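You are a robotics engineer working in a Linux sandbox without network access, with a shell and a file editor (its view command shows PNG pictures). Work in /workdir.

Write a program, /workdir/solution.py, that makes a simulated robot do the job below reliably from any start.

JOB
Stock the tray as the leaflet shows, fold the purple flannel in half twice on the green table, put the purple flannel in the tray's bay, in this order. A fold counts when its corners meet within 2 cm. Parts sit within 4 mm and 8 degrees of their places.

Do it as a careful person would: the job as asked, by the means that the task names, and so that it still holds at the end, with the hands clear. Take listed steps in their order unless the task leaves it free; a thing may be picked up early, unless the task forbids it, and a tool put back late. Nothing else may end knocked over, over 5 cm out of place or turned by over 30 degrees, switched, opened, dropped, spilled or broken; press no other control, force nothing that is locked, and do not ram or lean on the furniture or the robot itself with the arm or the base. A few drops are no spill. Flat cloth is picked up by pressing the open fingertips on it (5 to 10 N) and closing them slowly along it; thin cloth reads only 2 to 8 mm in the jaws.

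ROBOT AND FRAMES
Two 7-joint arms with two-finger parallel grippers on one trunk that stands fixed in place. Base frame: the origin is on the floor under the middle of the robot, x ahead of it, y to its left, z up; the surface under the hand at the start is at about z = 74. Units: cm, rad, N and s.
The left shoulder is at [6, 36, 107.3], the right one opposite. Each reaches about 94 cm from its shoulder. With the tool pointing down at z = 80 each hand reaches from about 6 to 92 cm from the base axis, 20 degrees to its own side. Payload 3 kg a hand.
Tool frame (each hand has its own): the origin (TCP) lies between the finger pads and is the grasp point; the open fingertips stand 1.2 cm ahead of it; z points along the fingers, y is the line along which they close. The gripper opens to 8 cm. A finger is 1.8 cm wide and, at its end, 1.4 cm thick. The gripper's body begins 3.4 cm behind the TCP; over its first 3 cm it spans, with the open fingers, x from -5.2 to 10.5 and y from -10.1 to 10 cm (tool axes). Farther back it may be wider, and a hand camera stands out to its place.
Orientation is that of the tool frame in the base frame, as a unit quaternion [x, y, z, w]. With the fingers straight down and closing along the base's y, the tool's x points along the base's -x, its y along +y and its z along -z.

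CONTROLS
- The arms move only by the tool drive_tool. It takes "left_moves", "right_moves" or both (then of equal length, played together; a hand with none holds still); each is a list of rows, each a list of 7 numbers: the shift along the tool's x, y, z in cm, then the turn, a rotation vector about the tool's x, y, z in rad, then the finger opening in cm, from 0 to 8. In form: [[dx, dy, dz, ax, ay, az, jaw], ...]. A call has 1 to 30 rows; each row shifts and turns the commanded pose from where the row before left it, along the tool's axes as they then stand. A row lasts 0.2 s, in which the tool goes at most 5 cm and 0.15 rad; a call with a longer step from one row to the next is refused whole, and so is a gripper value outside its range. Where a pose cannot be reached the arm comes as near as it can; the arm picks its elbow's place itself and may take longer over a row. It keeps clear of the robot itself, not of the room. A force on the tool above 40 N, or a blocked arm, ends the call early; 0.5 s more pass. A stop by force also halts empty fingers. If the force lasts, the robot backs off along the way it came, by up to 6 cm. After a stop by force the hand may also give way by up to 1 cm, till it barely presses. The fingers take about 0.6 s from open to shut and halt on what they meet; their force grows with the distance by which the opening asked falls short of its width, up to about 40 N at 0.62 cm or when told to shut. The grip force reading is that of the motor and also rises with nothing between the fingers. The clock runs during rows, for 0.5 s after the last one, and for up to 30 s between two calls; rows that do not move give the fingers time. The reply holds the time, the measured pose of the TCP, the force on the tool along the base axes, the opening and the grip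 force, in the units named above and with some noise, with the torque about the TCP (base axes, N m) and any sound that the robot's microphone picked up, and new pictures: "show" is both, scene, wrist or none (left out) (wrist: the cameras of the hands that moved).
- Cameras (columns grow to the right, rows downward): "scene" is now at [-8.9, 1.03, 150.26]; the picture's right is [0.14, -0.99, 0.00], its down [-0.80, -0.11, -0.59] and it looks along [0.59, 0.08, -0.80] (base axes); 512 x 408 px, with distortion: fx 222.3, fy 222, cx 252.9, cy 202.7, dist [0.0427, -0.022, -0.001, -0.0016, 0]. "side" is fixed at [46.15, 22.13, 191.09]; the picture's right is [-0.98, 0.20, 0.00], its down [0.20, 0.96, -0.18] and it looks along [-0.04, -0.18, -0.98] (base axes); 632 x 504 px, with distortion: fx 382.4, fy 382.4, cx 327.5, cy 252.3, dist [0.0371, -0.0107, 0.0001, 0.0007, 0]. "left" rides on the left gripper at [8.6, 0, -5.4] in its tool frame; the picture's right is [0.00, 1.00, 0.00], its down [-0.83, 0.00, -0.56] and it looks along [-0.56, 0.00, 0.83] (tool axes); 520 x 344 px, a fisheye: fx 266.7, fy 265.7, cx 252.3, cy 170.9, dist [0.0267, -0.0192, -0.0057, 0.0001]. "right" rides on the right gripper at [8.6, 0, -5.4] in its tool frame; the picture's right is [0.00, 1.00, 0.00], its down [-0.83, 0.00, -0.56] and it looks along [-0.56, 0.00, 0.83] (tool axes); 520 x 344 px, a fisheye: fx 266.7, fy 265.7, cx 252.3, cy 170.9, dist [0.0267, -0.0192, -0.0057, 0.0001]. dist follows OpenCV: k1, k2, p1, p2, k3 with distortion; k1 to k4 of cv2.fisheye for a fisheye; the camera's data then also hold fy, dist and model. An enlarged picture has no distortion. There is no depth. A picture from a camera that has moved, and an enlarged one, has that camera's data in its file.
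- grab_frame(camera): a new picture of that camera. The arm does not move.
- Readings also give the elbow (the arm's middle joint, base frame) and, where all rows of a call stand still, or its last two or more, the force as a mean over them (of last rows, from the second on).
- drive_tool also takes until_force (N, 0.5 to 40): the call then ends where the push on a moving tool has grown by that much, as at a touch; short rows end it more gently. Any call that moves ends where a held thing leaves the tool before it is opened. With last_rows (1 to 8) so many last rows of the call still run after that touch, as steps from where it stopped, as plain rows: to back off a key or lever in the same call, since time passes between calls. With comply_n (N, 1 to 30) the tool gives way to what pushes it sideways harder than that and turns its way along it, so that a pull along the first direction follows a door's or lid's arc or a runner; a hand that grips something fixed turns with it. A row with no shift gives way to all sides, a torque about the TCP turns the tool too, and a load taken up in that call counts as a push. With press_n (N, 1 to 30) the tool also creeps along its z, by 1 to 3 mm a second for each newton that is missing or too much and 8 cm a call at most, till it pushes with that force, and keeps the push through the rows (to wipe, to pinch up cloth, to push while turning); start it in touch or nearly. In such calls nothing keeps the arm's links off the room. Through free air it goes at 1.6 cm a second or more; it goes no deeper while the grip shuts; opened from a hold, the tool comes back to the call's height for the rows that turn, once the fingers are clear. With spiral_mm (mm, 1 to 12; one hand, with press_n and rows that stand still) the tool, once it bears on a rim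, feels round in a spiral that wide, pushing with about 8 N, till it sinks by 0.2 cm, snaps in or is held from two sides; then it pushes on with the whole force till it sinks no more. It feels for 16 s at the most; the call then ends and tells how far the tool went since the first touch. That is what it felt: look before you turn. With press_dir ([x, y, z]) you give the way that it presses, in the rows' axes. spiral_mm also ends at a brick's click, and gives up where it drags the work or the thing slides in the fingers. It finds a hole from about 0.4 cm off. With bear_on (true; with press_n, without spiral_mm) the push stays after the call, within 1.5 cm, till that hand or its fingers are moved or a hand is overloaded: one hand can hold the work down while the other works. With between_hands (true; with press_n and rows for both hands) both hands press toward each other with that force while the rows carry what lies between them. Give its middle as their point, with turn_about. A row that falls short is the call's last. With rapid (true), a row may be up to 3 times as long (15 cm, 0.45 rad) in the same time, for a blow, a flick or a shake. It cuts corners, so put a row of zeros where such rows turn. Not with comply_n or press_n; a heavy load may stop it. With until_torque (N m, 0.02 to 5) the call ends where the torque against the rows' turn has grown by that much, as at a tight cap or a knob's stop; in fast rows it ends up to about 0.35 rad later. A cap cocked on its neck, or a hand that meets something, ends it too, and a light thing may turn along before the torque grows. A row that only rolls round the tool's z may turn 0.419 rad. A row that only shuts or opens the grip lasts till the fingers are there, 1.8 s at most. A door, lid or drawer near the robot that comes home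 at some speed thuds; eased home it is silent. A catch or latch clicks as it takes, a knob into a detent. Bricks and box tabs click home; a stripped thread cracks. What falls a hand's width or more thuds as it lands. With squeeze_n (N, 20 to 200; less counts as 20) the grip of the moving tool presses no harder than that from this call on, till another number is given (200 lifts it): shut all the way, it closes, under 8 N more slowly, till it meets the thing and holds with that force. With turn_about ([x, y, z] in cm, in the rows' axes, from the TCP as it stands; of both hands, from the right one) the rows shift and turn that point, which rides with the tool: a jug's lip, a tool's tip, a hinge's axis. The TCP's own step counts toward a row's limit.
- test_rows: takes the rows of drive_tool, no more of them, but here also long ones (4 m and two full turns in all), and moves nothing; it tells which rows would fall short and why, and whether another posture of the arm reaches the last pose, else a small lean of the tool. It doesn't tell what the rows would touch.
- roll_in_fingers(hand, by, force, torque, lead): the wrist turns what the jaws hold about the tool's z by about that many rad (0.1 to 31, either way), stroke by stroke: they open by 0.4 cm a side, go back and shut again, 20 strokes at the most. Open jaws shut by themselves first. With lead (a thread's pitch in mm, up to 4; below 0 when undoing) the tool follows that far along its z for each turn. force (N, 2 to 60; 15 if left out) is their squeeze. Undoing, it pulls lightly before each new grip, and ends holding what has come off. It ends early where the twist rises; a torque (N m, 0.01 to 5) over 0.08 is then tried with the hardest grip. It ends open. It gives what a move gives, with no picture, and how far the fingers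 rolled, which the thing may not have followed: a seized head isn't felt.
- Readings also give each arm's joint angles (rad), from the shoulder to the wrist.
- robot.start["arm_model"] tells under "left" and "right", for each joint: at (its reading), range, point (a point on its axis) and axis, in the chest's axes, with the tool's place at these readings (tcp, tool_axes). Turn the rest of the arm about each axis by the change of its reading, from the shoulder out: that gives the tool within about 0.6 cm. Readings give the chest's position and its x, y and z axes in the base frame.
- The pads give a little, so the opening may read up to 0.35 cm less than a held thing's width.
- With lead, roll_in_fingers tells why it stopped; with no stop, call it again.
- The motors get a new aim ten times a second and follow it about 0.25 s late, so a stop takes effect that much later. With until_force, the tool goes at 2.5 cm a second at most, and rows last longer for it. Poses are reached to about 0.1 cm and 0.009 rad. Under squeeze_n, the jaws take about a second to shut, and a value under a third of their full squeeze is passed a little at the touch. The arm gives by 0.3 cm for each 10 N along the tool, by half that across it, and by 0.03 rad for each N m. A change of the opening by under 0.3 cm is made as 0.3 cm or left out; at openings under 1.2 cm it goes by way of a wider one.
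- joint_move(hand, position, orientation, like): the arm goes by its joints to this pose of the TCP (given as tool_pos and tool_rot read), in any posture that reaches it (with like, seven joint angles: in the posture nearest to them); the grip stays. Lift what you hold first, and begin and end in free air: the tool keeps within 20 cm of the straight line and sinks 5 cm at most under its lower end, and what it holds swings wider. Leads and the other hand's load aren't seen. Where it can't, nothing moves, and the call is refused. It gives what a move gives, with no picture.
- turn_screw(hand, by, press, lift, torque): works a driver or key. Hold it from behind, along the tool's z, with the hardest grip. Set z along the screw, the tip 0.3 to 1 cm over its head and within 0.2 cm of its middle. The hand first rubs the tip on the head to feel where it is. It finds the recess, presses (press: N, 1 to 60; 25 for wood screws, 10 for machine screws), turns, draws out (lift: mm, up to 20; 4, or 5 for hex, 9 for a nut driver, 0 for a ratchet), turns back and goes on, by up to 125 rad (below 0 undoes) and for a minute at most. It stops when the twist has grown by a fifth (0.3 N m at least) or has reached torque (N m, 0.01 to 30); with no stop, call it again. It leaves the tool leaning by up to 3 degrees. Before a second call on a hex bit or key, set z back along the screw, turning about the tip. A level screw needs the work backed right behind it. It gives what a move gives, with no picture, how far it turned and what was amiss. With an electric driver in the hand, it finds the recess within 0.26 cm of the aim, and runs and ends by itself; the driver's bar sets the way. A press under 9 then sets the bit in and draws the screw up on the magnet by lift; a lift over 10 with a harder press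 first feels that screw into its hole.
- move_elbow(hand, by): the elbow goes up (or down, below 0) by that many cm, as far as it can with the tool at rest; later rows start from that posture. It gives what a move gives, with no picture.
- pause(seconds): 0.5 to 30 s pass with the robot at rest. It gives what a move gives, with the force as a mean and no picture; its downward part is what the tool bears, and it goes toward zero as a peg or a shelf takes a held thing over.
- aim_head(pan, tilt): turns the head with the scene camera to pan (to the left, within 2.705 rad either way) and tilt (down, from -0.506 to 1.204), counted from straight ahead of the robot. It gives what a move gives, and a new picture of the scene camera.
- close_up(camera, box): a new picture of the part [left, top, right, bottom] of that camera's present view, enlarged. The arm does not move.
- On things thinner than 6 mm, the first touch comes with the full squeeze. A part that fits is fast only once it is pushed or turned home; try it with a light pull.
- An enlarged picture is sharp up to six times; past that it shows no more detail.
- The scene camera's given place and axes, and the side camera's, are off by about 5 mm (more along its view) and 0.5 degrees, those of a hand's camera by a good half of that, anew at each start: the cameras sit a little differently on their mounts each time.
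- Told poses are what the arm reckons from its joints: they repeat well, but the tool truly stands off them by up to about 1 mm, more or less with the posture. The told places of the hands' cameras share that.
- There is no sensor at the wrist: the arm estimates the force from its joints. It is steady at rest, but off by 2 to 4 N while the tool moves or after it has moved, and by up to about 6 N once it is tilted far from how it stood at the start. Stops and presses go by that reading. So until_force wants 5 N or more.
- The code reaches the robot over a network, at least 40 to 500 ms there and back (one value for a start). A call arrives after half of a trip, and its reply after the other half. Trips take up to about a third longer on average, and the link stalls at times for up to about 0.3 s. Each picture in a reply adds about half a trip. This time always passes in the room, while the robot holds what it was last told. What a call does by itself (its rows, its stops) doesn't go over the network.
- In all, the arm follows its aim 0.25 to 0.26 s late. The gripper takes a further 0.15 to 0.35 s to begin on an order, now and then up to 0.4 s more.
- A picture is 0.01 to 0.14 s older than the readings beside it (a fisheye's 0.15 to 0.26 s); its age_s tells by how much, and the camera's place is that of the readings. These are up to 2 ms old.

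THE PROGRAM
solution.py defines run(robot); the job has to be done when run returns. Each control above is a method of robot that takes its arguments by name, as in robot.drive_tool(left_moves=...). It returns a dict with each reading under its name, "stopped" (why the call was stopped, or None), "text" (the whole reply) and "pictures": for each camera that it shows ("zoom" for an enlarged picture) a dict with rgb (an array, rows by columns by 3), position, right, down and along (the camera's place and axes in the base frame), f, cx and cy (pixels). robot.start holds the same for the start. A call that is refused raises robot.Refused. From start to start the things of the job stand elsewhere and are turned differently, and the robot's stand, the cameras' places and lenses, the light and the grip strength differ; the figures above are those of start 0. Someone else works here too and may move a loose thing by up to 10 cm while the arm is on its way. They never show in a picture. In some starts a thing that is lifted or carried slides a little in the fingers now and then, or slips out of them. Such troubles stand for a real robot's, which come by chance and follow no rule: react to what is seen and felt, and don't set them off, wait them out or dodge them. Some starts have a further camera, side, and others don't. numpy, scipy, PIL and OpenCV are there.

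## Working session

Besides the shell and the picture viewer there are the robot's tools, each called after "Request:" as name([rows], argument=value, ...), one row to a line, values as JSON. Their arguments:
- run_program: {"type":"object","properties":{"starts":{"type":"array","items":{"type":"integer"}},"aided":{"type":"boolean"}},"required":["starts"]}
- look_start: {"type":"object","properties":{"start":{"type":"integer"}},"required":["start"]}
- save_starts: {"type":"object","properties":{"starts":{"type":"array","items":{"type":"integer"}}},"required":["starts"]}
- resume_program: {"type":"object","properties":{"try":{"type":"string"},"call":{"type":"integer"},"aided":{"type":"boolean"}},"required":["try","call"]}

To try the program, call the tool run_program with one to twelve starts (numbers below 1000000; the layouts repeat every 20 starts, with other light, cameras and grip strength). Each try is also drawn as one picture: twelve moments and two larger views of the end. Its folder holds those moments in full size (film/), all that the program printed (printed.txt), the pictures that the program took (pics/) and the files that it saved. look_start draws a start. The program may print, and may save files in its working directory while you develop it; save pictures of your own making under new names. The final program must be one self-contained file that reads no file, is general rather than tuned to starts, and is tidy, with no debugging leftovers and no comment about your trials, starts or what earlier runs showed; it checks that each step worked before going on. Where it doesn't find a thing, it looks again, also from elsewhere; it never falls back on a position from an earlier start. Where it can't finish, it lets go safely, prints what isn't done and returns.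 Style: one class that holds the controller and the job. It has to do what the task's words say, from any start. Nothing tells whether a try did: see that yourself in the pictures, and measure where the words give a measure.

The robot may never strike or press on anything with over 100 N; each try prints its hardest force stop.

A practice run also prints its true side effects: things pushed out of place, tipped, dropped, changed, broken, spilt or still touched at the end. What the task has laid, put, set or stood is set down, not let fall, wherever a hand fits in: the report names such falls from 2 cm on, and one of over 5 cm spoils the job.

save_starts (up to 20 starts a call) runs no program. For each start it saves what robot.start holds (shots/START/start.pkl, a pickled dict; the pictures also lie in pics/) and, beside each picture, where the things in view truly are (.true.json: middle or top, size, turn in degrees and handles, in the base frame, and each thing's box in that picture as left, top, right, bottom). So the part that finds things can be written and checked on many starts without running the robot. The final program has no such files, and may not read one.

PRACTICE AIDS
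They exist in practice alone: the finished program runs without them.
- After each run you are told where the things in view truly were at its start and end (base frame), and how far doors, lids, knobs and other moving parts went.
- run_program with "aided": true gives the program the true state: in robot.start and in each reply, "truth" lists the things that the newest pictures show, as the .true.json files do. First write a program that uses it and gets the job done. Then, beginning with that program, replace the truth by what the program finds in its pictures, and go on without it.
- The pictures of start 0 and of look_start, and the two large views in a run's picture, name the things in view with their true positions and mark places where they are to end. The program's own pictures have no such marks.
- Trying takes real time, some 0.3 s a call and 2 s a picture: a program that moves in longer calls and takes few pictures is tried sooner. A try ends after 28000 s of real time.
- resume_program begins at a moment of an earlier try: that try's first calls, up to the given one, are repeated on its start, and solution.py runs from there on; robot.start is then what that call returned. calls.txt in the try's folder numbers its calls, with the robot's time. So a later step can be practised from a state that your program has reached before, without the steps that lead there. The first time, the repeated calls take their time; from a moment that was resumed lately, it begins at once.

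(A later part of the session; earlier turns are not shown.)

```bash
cd /workdir; ls; wc -l src/*.py; cat src/b_plan.py
```

```text
base.py
build.py
cam.py
cv.py
dv.py
e1.py
e10.py
e11.py
e12.py
e2.py
e3.py
e4.py
e5.py
e6.py
e7.py
e8.py
e9.py
ed.py
fitlib.py
g1.py
g2.py
g3.py
g4.py
g5.py
ga.py
gb.py
gc.py
gd.py
ge.py
ge2.py
gf.py
gg.py
gh.py
gi.py
gj.py
gk.py
gs.py
ik.py
lab.pkl
lab_bands.pkl
lab_cases.pkl
m.py
m_car.py
m_cloth.py
m_exp.py
m_lay.py
m_top.py
mk.py
mont.py
p1.py
p2.py
p3.py
p4.py
p5.py
p6.py
p7.py
p8.py
p9.py
pics
runs
shots
solution.py
src
src_bak1
src_bak2
src_bak3
src_bak4
start0
summ.py
t1.py
t10.py
t11.py
t12.py
t13.py
t14.py
t15.py
t16.py
t17.py
t18.py
t19.py
t2.py
t20.py
t21.py
t22.py
t23.py
t24.py
t25.py
t26.py
t27.py
t28.py
t29.py
t3.py
t30.py
t31.py
t32.py
t33.py
t34.py
t4.py
t5.py
t6.py
t7.py
t8.py
t9.py
tt.py
v
   113 src/a2_cloth.py
   580 src/a_vision.py
    98 src/b_plan.py
   708 src/c_job.py
   385 src/d_cloth.py
    36 src/e_main.py
    43 src/z_debug.py
  1963 total


# ---------------------------------------------------------------- the robot's reach and grasps

SHOULDERS = {'left': np.array([6, 36, 107.3]), 'right': np.array([6, -36, 107.3])}
MID_ROLL = {'left': -45, 'right': 45}
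PARKED = {'left': hand_pose((35, 65, 112), 0), 'right': hand_pose((35, -65, 112), 0)}
WAITING = hand_pose((61, 50, 96), -30)
OVER_PARTS = TABLE + 10
UPRIGHT = 8
TRIES = 9
ROUNDS = 100
SOAP_LEAN = 9.5
HOVER = pose((0, 0, -7.5))
NUDGES = ((0, 0), (-0.13, 0), (0.13, 0), (0, 0), (0, 0.13), (0, -0.13), (-0.26, 0), (0.26, 0), (0, 0),
          (-0.15, 0.2), (-0.15, -0.2), (0.15, 0.2), (0.15, -0.2))


def wrist_roll(hand, X):
    """The hand's yaw, counted from the direction of the arm, within the last joint's range."""
    return wrap(yaw_and_lean(X)[0] - heading(X[:3, 3] - SHOULDERS[hand]), MID_ROLL[hand])


def reach_margin(hand, X):
    """How far the pose, and the way up from it, lie within the arm's reach; below zero if they don't."""
    arm = X[:3, 3] - 20.7 * X[:3, 2] - SHOULDERS[hand]
    wrist = arm - 8.8 * unit(np.cross(X[:3, 2], np.cross(UP, arm)))
    return min(norm((*wrist[:2], max(wrist[2], 0))) - 22, 70.3 - norm(wrist),
               (150 - abs(wrist_roll(hand, X) - MID_ROLL[hand])) / 5)


def corners_of(boxes):
    return np.vstack([apply(X, list(itertools.product(*zip(low, high)))) for X, low, high in boxes])


def route(hand, start, end, height):
    """Poses from start to end: up to the height, round the shoulder with the wrist in its range, and down."""
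    shoulder = SHOULDERS[hand][:2]
    ends = [np.array([norm(X[:2, 3] - shoulder), heading(X[:2, 3] - shoulder), max(X[2, 3], height),
                      wrist_roll(hand, X), *yaw_and_lean(X)[1]]) for X in (start, end)]
    count = int(max(apart(start, end)[0] / 4.2, abs(ends[1][1] + ends[1][3] - ends[0][1] - ends[0][3]) / 8)) + 2
    return [hand_pose(at(shoulder + radius * bearing(azimuth), z), azimuth + roll, lean)
            for radius, azimuth, z, roll, *lean in np.linspace(*ends, count)] + [end]


def grasp_family(point, yaws, width, opening, pitches, final=None):
    """Grasps as poses of the tool in the part's frame. Only those with the final pitch take the part to its place."""
    return [SimpleNamespace(width=width, opening=opening, pitch=pitch, final=pitch == final,
                            pose=hand_pose(point, yaw, pitch * bearing(yaw)) @ pose((0, 0, -0.4 * (abs(pitch) > 60))))
            for yaw in yaws for pitch in pitches]


def hand_at(X, grasp):
    """The hand's pose for a grasp of the part at X. The jaws stay level and right a leaning part as they shut."""
    Y = X @ grasp.pose
    return Y @ pose(turn=(-np.degrees(np.arctan(Y[2, 1] / (Y[2, 2] - 1e-9))), 0, 0))


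PITCHES = (0, -22, 22, 35, -68, -78, -90, 90)
GRASPS = {
    **dict.fromkeys(BOTTLES, grasp_family((0, 0, 5.3), range(0, 360, 10), 2.62, 4.2, PITCHES, 0)
                    + [grasp for z in (1.3, 3.3, 5.3)
                       for grasp in grasp_family((0, 0, z), range(0, 360, 10), 2.62, 3.2, (-68, -90, 90, 115, -115, 65))]),
    'tumbler': grasp_family((0, 0, 6.5), range(0, 360, 15), 5.2, 7.0, PITCHES, 0),
    'dish': ([grasp for x in (-3.57, 3.57) for z, pitch, final in ((2.15, 0, 0), (2.42, -24, -24), (2.3, 22, None))
              for grasp in grasp_family((x, 0, z), (90, -90), 0.25, 2.2, (pitch,), final)]
             + grasp_family((0, 0, 1.8), (0, 180), 4.95, 6.6, PITCHES[:4])),
    'soap': (grasp_family((0, 0, 2.9), (0, 180), 3.52, 5.2, (0,), 0)
             + grasp_family((0, 0, 1.8), (0, 180), 3.52, 5.2, PITCHES[:4])
             + grasp_family((0, 0, 1.8), (90, -90), 5.52, 7.2, PITCHES[:4])
             + grasp_family((0, 0, 1.2), (90, -90), 5.52, 7.2, (-68, -78, 55))),
}

# By the number of layers: how far in from the rim the inner finger lands, the opening, the roll and the TCP's height.
PINCHES = {1: (4.0, 4.5, 0, TABLE + 1.35), 2: (4.0, 4.7, 7, TABLE + 1.55), 4: (5.5, 6.3, 12, TABLE + 2.02)}
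SPAN = 25.0


def pinch_pose(tip, inward, yaw, layers):
    """The pose in which the open fingers straddle the flannel's rim; they close along inward, looking about yaw."""
    bite, opening, roll, z = PINCHES[layers]
    return hand_pose(at(tip + (bite - opening / 2) * inward, z), wrap(heading(inward) + 90, yaw, 180), roll * inward)


def within_reach(hand, place, yaw, lean=(0, 0)):
    """The hand's pose there, leaning from or toward the shoulder as far as its reach needs."""
    outward = unit(np.array(place[:2]) - SHOULDERS[hand][:2])
    poses = [hand_pose(place, yaw, lean + extra * outward) for extra in sorted(range(-24, 29, 4), key=abs)]
    return max(poses, key=lambda X: min(reach_margin(hand, X), 1.5))


def side_by_side(poses):
    """Whether both arms get to their poses with ease, without one passing over the other hand or the chest."""
    ways = {hand: X[:2, 3] - SHOULDERS[hand][:2] for hand, X in poses.items()}
    between = poses['left'][:2, 3] - poses['right'][:2, 3]
    return heading(ways['left']) > -61 and all(
        reach_margin(hand, poses[hand]) > 1.8 and (between @ bearing(heading(way) + 90) > 18 or side * between @ way < 0)
        for (hand, way), side in zip(sorted(ways.items()), (1, -1)))
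```

```bash
cd /workdir; cat src/d_cloth.py
```

```text
    # ------------------------------------------------------------ handling the flannel

    def see_flannel(self, hand):
        """The flannel's whole outline, seen from above by the hand; the head looks for it when it is lost."""
        for _ in range(5):
            if self.flannel is None:
                self.survey()
                outline = flannel_outline(self.scene)
                self.flannel = self.tray[:2, 3] + (0, -55) if outline is None else outline.middle
            view = self.look_down(hand, at(self.flannel, TABLE), 44 if self.folds else 53, above=5)
            outline = flannel_outline(view)
            cloth(self, view, 'see')  #DBG
            self.flannel = None if outline is None else outline.middle
            if outline is not None and outline.seen.mean() > 0.97:
                self.raise_elbow(hand)
                return outline
        raise LookupError('the flannel was not found')

    def holds_flannel(self, *hands):
        return all(self.gap(hand) > 0.12 for hand in hands)

    def stand_by(self):
        """Brings the left hand beside the tray, out of the right one's way, its arm stretched and its elbow up."""
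        if apart(self.tool('left'), WAITING)[0] > 2:
            self.travel('left', WAITING, 8)
        self.raise_elbow('left')

    def hover_over(self, hand, tip, inward, yaw, layers):
        """Brings the open hand over the place of a pinch; returns its view and the outline in it."""
        there = self.travel(hand, raised(pinch_pose(tip, inward, yaw, layers), 9), PINCHES[layers][1])
        view = self.look(hand)
        cloth(self, view, 'hover', centre=tip); log('    joints', hand, self.reading[hand + '_joint angles'])  #DBG
        return view, flannel_outline(view, TABLE + 0.3 * layers ** 0.5) if there else None

    def aim_at_corner(self, hand, corner, yaw):
        """A pinch of the corner as the hand sees it from close by, or None if it isn't there."""
        view, outline = self.hover_over(hand, corner.tip, corner.inward, yaw, 1)
        if outline is None:
            return None
        for near in sorted(outline_corners(outline), key=lambda near: near.flaw):
            if norm(near.tip - corner.tip) < 3 and near.inward @ corner.inward > 0.8:
                return SimpleNamespace(tip=near.tip, inward=near.inward, yaw=yaw, view=view)
        offsets = outline.points - corner.tip
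        offset = offsets[(offsets @ corner.inward + 99 * (~outline.seen | (norm(offsets, axis=1) > 6))).argmin()]
        if norm(offset) < 3.5 and abs(offset @ corner.inward) < 1.5:
            return SimpleNamespace(tip=corner.tip + offset, inward=corner.inward, yaw=yaw, view=view)
        return None

    def pinch(self, aims, layers, skim=0.0):
        """Presses the fingers on the flannel's rim and shuts them slowly, the inner one staying where it is.

        With skim they stay that much higher, so as to take only the uppermost layer.
        """
        opening = PINCHES[layers][1]
        poses = {hand: raised(pinch_pose(aim.tip, aim.inward, aim.yaw, layers), skim + FLOOR * self.over_tray(aim.tip))
                 for hand, aim in aims.items()}
        if not self.drive({hand: [(raised(X, 2), opening)] for hand, X in poses.items()}, step=3, rest=2):
            return False
        if any(flannel_moved(aim.view, self.look(hand), aim.tip) for hand, aim in aims.items()):
            return False
        self.drive({hand: [(X, opening)] for hand, X in poses.items()}, step=0.7)
        log('    press', *[self.reading[hand + '_ft_force'][2] for hand in aims], *['z%.2f' % (self.tool(hand)[2, 3] - TABLE) for hand in aims])  #DBG
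        poses = {hand: self.tool(hand) if self.reading[hand + '_ft_force'][2] > 12 else X for hand, X in poses.items()}
        self.drive({hand: [(pose(at(aims[hand].inward * (opening / 2 - 0.2) * part, 0)) @ X, opening * (1 - part))
                           for part in np.linspace(0, 1, 9)[1:]] for hand, X in poses.items()}, rest=3)
        log('    pinch', layers, *[self.gap(hand) for hand in aims], *[self.reading[hand + '_ft_force'][2] for hand in aims], *['z%.2f' % (self.tool(hand)[2, 3] - TABLE) for hand in aims])  #DBG
        if self.holds_flannel(*aims):
            return True
        self.release({hand: aim.inward for hand, aim in aims.items()}, opening)
        return False

    def release(self, inwards, opening, still=1.0, rise=0.0):
        """Cracks the jaws, opens them slowly with the inner finger about still so that the rim unrolls, and lifts."""
        crack = max(self.gap(hand) for hand in inwards) + 0.9
        self.drive({hand: [(self.tool(hand), crack)] * 3 for hand in inwards})
        paths = {}
        for hand, inward in inwards.items():
            steps = [(pose(at(-inward * still * (opening - crack) / 2, rise) * part) @ self.tool(hand),
                      crack + (opening - crack) * part) for part in np.minimum(np.arange(1, 9) / 6, 1)]
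            paths[hand] = steps + [(raised(steps[-1][0], 9), opening)]
        self.drive(paths, step=3)

    def drag_target(self, tip, inward):
        """A free place far out from a point of the rim, to which the right hand can draw it, and its worth."""
        lane = max(self.front + 21, 55)
        places = grid(lane + span(6, 3), np.arange(self.right + 8, self.tray_side() - 9)).reshape(-1, 2)
        worth = np.minimum(norm(places - tip, axis=1), 48) * (1.2 - unit(places - tip) @ inward)
        worth -= 100 * (norm(places - SHOULDERS['right'][:2], axis=1) > 76) + 0.8 * abs(places[:, 0] - lane)
        return places[worth.argmax()], worth.max()

    def tray_side(self):
        """The y of the tray's right side."""
        return apply(self.tray, TRAY_SKIN)[:, 1].min()

    def over_tray(self, xy):
        return bool((abs(apply(inv(self.tray), at(xy, 0))[:2]) < (11, 18)).all())

    def drag_path(self, corner, target):
        """The way of a dragged corner, which starts outward, and the turn of the flannel that trails behind it."""
        bend = np.clip(corner.tip - 9 * corner.inward, (self.front + 9, self.right + 6), (np.inf, self.tray_side() - 9))
        start, tail = corner.tip + 3 * corner.inward, corner.tip + 22 * corner.inward
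        path = [(1 - t) ** 2 * start + 2 * t * (1 - t) * bend + t ** 2 * target for t in np.linspace(0, 1, 13)]
        for point in path:
            tail = point + 19 * unit(tail - point)
        return path, wrap(heading(tail - target) - heading(corner.inward))

    def drag(self, corner, target, lift=False, skim=0.0):
        """Draws a corner along the table, which rolls out what is folded under. A lift lets layers fall apart."""
        path, shoulder = self.drag_path(corner, target)[0], SHOULDERS['right'][:2]
        turn = wrap(heading(path[-2] - target) - heading(corner.inward))
        swing = turn - heading(target - shoulder) + heading(corner.tip - shoulder)
        yaw = heading(corner.tip - shoulder) + MID_ROLL['right'] - np.clip(swing, -90, 90) / 2
        aim = self.aim_at_corner('right', corner, yaw)
        self.dragged = corner
        if aim is None or not self.pinch({'right': aim}, 1, skim):
            return
        start, turn = self.tool('right'), turn - swing + np.clip(swing, -90, 90)
        poses = [within_reach('right', at(point, TABLE + (3 if i < 12 else 2.4)),
                              yaw_and_lean(start)[0] + turn * min(i / 8, 1))
                 for i, point in enumerate([start[:2, 3]] + path[1:])]
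        if lift or corner.tip[1] > self.tray_side():
            poses[:9] = map(raised, poses[:1] * 2 + poses[2:9], (8, 36, 33, 28, 23, 18, 13, 8, 4))
        log('  drag', corner.tip, 'flaw %.1f' % corner.flaw, 'to', target, 'turn %.0f' % turn, 'LIFT' * bool(lift), 'SKIM %.1f' % skim if skim else '')  #DBG
        self.move('right', poses, step=2.5)
        inward = self.tool('right')[:2, 1] * np.sign(start[:2, 1] @ aim.inward)
        self.dragged = SimpleNamespace(tip=self.tool('right')[:2, 3] - 3.5 * inward, inward=inward)
        self.flannel = self.tool('right')[:2, 3] + 15 * unit(path[-2] - target)
        self.release({'right': inward}, 4.5)

    def can_drag(self, corner):
        return self.strain('right', pinch_pose(corner.tip, corner.inward, 45, 1), 4.5, self.obstacles(), 0.5) < np.inf

    def edge_pinches(self, edge, obstacles):
        """For each hand its end of the edge and its yaw there, or None if the two hands don't get at the ends."""
        ends = dict(zip(('right', 'left'), sorted(edge, key=lambda corner: corner.tip[1])))
        across = heading(ends['right'].tip - ends['left'].tip)
        yaws = {'left': across, 'right': across + 180}
        poses = {hand: pinch_pose(end.tip, end.inward, yaws[hand], 1) for hand, end in ends.items()}
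        if side_by_side(poses) and all(end.tip[0] > self.front + 1.5 and self.strain(
                hand, poses[hand], 4.5, obstacles, 0.6) < np.inf for hand, end in ends.items()):
            return {hand: (ends[hand], yaws[hand]) for hand in ends}
        return None

    def take_edge(self, pinches, skim):
        """Pinches both ends of an edge; tells whether both hands hold."""
        aims = {}
        for hand, (corner, yaw) in pinches.items():
            aims[hand] = self.aim_at_corner(hand, corner, yaw)
            if aims[hand] is None:
                return False
        return self.pinch(aims, 1, skim)

    def bringing_drag(self, outline, edges):
        """The corner and the target of the drag after which both hands most surely get at one of the edges."""
        obstacles, best = self.obstacles(), (0.0, None)
        targets = grid(np.arange(max(self.front + 9, 37), max(self.front + 26, 63), 2.5),
                       self.tray_side() - np.arange(8, 18, 3)).reshape(-1, 2)
        for rank, edge in enumerate(edges):
            for corner, target in itertools.product(filter(self.can_drag, edge), targets):
                turn, merit = self.drag_path(corner, target)[1], -0.5 * (corner is edge[1]) - 0.2 * rank
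                for error in (-12, 0, 12):
                    X = standing(target, turn + error, 0) @ standing(-corner.tip - 2.6 * corner.inward, 0, 0)
                    moved = [SimpleNamespace(tip=X[:2, :2] @ end.tip + X[:2, 3], inward=X[:2, :2] @ end.inward)
                             for end in edge]
                    x, y, _ = apply(X, at(outline.points, 0)).T
                    merit += (x.min() > self.front - 6 and y.max() < self.tray_side() - 2
                              and self.edge_pinches(moved, obstacles) is not None)
                merit -= (abs(turn) / 200 + 3 * (unit(target - corner.tip) @ corner.inward > 0.45)
                          + max(20 - norm(target - corner.tip), 0) / 10)
                best = max(best, (merit, (corner, target)), key=lambda option: option[0])
        log('  bring merit %.1f' % best[0])  #DBG
        return best[1]

    def spread_step(self, outline):
        """Folds the flannel if it lies flat, lays it out by an edge if it lies mostly open, and else drags it."""
        corners = outline_corners(outline)
        edges = flannel_edges(outline, corners) if outline.area > 0.45 * SIDE ** 2 else []
        flat = len(edges) == 4 and outline.area > 0.935 * SIDE ** 2
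        self.idle = self.idle + 1 if outline.area < self.area + 45 else 0
        smooth, self.laid, self.area = flat or self.laid and outline.area > 0.7 * SIDE ** 2, False, outline.area
        for edge in sorted(edges, key=lambda edge: smooth and edge[0].inward[0] + edge[1].inward[0] < 0):
            pinches = self.edge_pinches(edge, self.obstacles())
            if pinches and (self.idle % 4 < 3 or self.brought):
                self.brought = False
                doubled = outline.area < 0.58 * SIDE ** 2 and len(edges) > 1
                return self.take_edge(pinches, 0.85 * doubled) and self.lay_out(smooth)

        def promise(corner):
            again = norm(corner.tip - self.dragged.tip) < 4
            same_way = abs(corner.inward @ self.dragged.inward) * (self.idle > 0 and not flat)
            sides = sum(end is corner for edge in edges for end in edge)
            return (self.drag_target(corner.tip, corner.inward)[1] / 25 - corner.flaw - 3 * again - 4 * same_way
                    + 2.2 * sides + self.random.random() * (1 + self.idle / 2))

        self.stand_by()
        bringing = None if self.brought or self.idle % 4 == 3 else self.bringing_drag(outline, edges)
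        self.brought = bringing is not None
        if self.brought:
            return self.drag(*bringing)
        lift = self.idle % 4 > (1 if outline.area < 0.55 * SIDE ** 2 else 2) and outline.area < 0.7 * SIDE ** 2
        skim = self.random.choice((0.85, 0.85 if outline.area > 0.33 * SIDE ** 2 else 1.8))
        skim *= lift and (self.idle % 4 == 2 or outline.area < 0.58 * SIDE ** 2)
        ranked = sorted(corners + outline_flanks(outline), key=promise, reverse=True)
        for corner in filter(self.can_drag, list(self.random.permutation(corners)) * bool(skim) + ranked):
            return self.drag(corner, self.drag_target(corner.tip, corner.inward)[0], lift, skim)

    def carry_edge(self, stages, **options):
        """Moves both hands through stages (middle, yaw of the fold, span, turn of the jaws toward the diagonals)."""
        paths = {hand: [(within_reach(hand, middle + at(side * width / 2 * bearing(yaw + 90), 0),
                                      yaw - side * (90 + turn)), 0.0) for middle, yaw, width, turn in stages]
                 for hand, side in (('left', 1), ('right', -1))}
        return self.drive(paths, **options) and self.holds_flannel('left', 'right')

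    def lay_out(self, fold):
        """Lifts the flannel by the two held corners, lays it flat away from the robot and, if asked, folds it back."""
        near, y = max(self.front + 5, 37), self.tray_side() - 5 - SIDE / 2
        left, right = self.tool('left')[:3, 3], self.tool('right')[:3, 3]
        middle, yaw, width = (left + right) / 2, heading(left - right) - 90, norm(left - right)
        turn = wrap(yaw - 90 - yaw_and_lean(self.tool('left'))[0])
        fold = bool(fold and turn > 0)
        top = at(np.maximum((middle[:2] + self.flannel) / 2, (near + 3, -np.inf)), TABLE + 32)
        hang = np.array([near - 6.5, y, TABLE + 32])
        rising = [(middle + 6 * UP, yaw, width, turn)]
        rising += [(middle + 6 * UP + (top - middle - 6 * UP) * t, yaw * (1 - t / 2), SPAN, turn * (1 - t))
                   for t in (0.25, 0.5, 0.75, 1)]
        rising += [(top + (hang - top) * t, yaw * (1 - t) / 2, SPAN, 0) for t in (0.5, 1)]
        obstacles = self.obstacles()
        laying = [(np.array([near + x, y, TABLE + z]), 0, SPAN, 0)
                  for x, z in ((-6.5, 29.7), (-0.5, 27), (3.5, 24.5), (13.5, 15),
                               (19, 10), (22, 7.3), (24.5, 5), (27.5, 3.5))
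                  if x < 15 or self.strain('left', within_reach('left', (near + x, y + SPAN / 2, TABLE + z), -90),
                                           0, obstacles, 1) < np.inf]
        arc = [(np.array([near + x, y, TABLE + z]), 0, SPAN, turn) for x, z, turn in
               ((24.5, 7, 0), (20, 9, 10), (15, 8.5, 30), (10, 7, 45)) if near + x < laying[-1][0][0]]
        self.flannel = np.array([near + 12, y])
        if not (self.carry_edge(rising, step=2.5, rest=8) and self.carry_edge(laying + arc * fold, step=1.8, rest=2)):
            return self.abandon('left', 'right')
        tips = fold and self.lying_corners({'left': (near, y + SIDE / 2), 'right': (near, y - SIDE / 2)})
        if not tips:
            log('  LAY FLAT', fold)  #DBG
            self.laid = self.carry_edge(arc[::-1] * fold + [laying[-1][:3] + (-45,)], step=1.8, rest=2) and not fold
            return self.release({'left': bearing(-135), 'right': bearing(135)}, 4.5)
        self.finish_fold(tips)

    def finish_fold(self, tips):
        """Lays the two held corners on the two that lie at tips."""
        for back, height in ((2, 2.2), (0, 0)):
            across = unit(tips['left'] - tips['right'])
            along = across[::-1] * (1, -1)
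            end = at((tips['left'] + tips['right']) / 2 + (2.2 + back) * along + 0.3 * across, TABLE + 2.8 + height)
            if not self.carry_edge([(end, heading(along), SPAN + 0.7, 45)], step=1.5, rest=2):
                return self.abandon('left', 'right')
            for hand, side in (('left', 1), ('right', -1)) if back else ():
                view = self.look(hand)
                tip = fit_corner(flannel_outline(view), tips[hand], (along, -side * across), (5, 5))
                log('    servo', hand, None if tip is None else tip - tips[hand]); cloth(self, view, 'servo', centre=tips[hand], marks=[] if tip is None else [tip])  #DBG
                tips[hand] = tips[hand] if tip is None else tip
        log('    end', end, tips)  #DBG
        self.release({'left': unit(along - across), 'right': unit(along + across)}, 5)
        self.folds, self.fold_yaw, self.flannel = 1, heading(along), end[:2] + 4.5 * along

    def lying_corners(self, expected):
        """The two corners that lie on the table, if each hand sees its own flat and they are a side apart."""
        tips = {}
        for hand, place in expected.items():
            view = self.look(hand)
            cloth(self, view, 'lying', centre=np.array(place))  #DBG
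            outline = flannel_outline(view)
            corners = [corner for corner in (outline_corners(outline) if outline else [])
                       if corner.flaw < 2.8 and norm(corner.tip - place) < 7 and corner.inward[0] > 0.3]
            if not corners:
                return None
            tips[hand] = min(corners, key=lambda corner: corner.flaw).tip
        return tips if abs(norm(tips['left'] - tips['right']) - SIDE) < 1.6 else None

    def abandon(self, *hands):
        """Lays what the hands still hold on the table, drawing it out as it sinks, and lets go."""
        log('  ABANDON', [self.gap(hand) for hand in hands])  #DBG
        holding = [hand for hand in hands if self.holds_flannel(hand)]
        for hand in set(hands) - set(holding):
            self.park(hand)
        if holding:
            middle = np.mean([self.tool(hand)[:3, 3] for hand in holding], axis=0)
            end = np.array([self.front + 22, self.tray_side() - (22 if len(holding) > 1 else 8), TABLE + 3])
            if holding == ['right']:
                end[1] = self.right + 20
            self.drive({hand: [(within_reach(hand, self.tool(hand)[:3, 3] + end - middle,
                                             yaw_and_lean(self.tool(hand))[0]), 0.0)] for hand in holding}, step=2)
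            self.release({hand: np.zeros(2) for hand in holding}, 4.5)
        self.folds, self.flannel = 0, None

    def second_fold(self, box):
        """Takes the right end of the folded flannel by its middle and lays it on the left end."""
        along, across = box.axes
        first, last = (box.middle - box.size[0] / 2 * along + side * box.size[1] / 2 * across for side in (-1, 1))
        yaw = heading(along)
        view, outline = self.hover_over('right', first + SIDE / 4 * along, across, yaw, 2)
        first = outline and fit_corner(outline, first, (along, across), (12, 6))
        if first is None:
            return
        aim = SimpleNamespace(tip=first + SIDE / 4 * along, inward=across, yaw=yaw, view=view)
        if not self.pinch({'right': aim}, 2):
            return
        start = self.tool('right')[:2, 3]
        end = last + (SIDE / 4 - 0.15) * along - 3.75 * across
        poses = [hand_pose(at(start + (end - start) * (1 - np.cos(np.pi * t)) / 2,
                              TABLE + 2.3 + 1.5 * t + 7 * np.sin(np.pi * t)), yaw, (7 - 26 * t) * across)
                 for t in np.linspace(0, 1, 13)[1:]]
        if self.move('right', poses[:-1], step=2, rest=2):
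            view = self.look('right')
            found = fit_corner(flannel_outline(view, TABLE + 0.4), last, (along, -across), (8, 5))
            log('    servo', None if found is None else found - last); cloth(self, view, 'servo2', centre=last, marks=[] if found is None else [found])  #DBG
            shift = np.zeros(2) if found is None else found - last
            if self.move('right', [pose(at(shift, 0)) @ poses[-1]], step=1.5, rest=2):
                self.folds, self.flannel = 2, box.middle + SIDE / 4 * across
                log('    end', self.tool('right')[:3, 3], 'first', first, 'last', last + shift)  #DBG
        self.release({'right': -across}, 6, rise=1.0)

    def put_in_bay(self, box):
        """Takes the packet by its open side, near its four corners, and lays it in the middle of the bay."""
        along, across = box.axes
        yaw, corner = heading(along), box.middle - box.size[0] / 2 * along + box.size[1] / 2 * across
        self.park('right')
        self.sight_tray(self.look_down('left', self.tray[:3, 3], 32))
        view, outline = self.hover_over('left', corner + 3.5 * along, -across, yaw, 4)
        corner = outline and fit_corner(outline, corner, (along, -across), (12, 12))
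        if corner is None:
            return
        if not self.pinch({'left': SimpleNamespace(tip=corner + 3.5 * along, inward=-across, view=view, yaw=yaw)}, 4):
            return
        if self.gap('left') < 1.05 and not self.thin_pinch:
            self.thin_pinch = True
            return self.release({'left': -across}, 6.5, still=0.7, rise=1.2)
        start, packet = self.tool('left'), standing(corner, heading(along))
        bay = self.tray @ standing(np.add(BAY, (-8.2, 8.2)), 0, FLOOR)
        held, yaw = apply(inv(packet), start[:3, 3])[:2], yaw_and_lean(inv(packet) @ start)[0]

        def over(frame, part, z, lean):
            """The hand's pose that part of the way from the pinch to the packet's far corner."""
            return within_reach('left', apply(frame, at(held + part * ((13, -15.5) - held), z)),
                                heading(frame[:, 0]) + yaw, lean * frame[:2, 1])

        lifting = [raised(start, 2), over(packet, 0.35, 7.8, 0), over(packet, 0.8, 19, 0), over(bay, 0.9, 19, 0)]
        laying = [over(bay, *stage) for stage in ((0.9, 14.5, 0), (0.6, 10.3, 0), (0.25, 6, 5.6), (0, 3.2, 8))]
        if self.move('left', lifting, step=2, rest=4) and self.holds_flannel('left'):
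            self.move('left', laying, step=1.5, rest=2)
            self.fold_yaw, self.flannel = heading(bay[:, 0]), apply(self.tray, at(BAY, 0))[:2]
            return self.release({'left': -bay[:2, 1]}, 6.5, still=0.7, rise=1.8)
        self.abandon('left')
        self.folds = 2

    def beyond_bay(self, outline):
        """How far the outline stands out over the bay's floor along the tray's two axes, with its sign."""
        inside = apply(inv(self.tray), at(outline.points, 0))[:, :2] - BAY
        return np.maximum(inside.max(0) - 9.8, 0) + np.minimum(inside.min(0) + 9.8, 0)

    def fold_and_store(self):
        """Looks at the flannel and takes the next step that its state calls for, until it lies folded in the bay."""
        self.survey()
        self.front, self.right = find_table(self.scene)
        self.spoil = SPOIL[int(self.scene.rgb.sum()) % len(SPOIL)]  #DBG
        self.calibrate_hand('right', (-3, -9, DECK), ((55, 22, 0), (20, 24, 0), (90, 32, 0), (60, 36, -12)))
        for _ in range(ROUNDS):
            hand = 'left' if self.folds == 2 and apart(self.tool('right'), PARKED['right'])[0] < 2 else 'right'
            if hand == 'right':
                self.stand_by()
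            outline = self.see_flannel(hand)
            box, beyond = flannel_box(outline, self.fold_yaw), self.beyond_bay(outline)
            log('state', self.folds, 't', self.reading['t'], 'area %.0f' % outline.area, box.size, 'fill %.2f' % box.fill, beyond)  #DBG
            if self.folds and (abs(box.size - (SIDE / 2 + 0.7, SIDE / self.folds + 0.7)).max() > 2 or box.fill < 0.88):
                self.folds, self.idle = 0, 1
            if self.folds and self.folds == self.spoil: log('SPOIL', self.folds); self.folds, self.idle, self.spoil = 0, 1, 0  #DBG
            if self.folds == 0:
                self.spread_step(outline)
            elif self.folds == 1:
                self.second_fold(box)
            elif norm(beyond) > 5:
                self.put_in_bay(box)
            elif norm(beyond) > 0:
                self.slide(hand_pose(at(box.middle, TABLE + 5.5), -90, (0, 10)),
                           -self.tray[:2, :2] @ (beyond + np.sign(beyond)))
            else:
                return True
        return False
```

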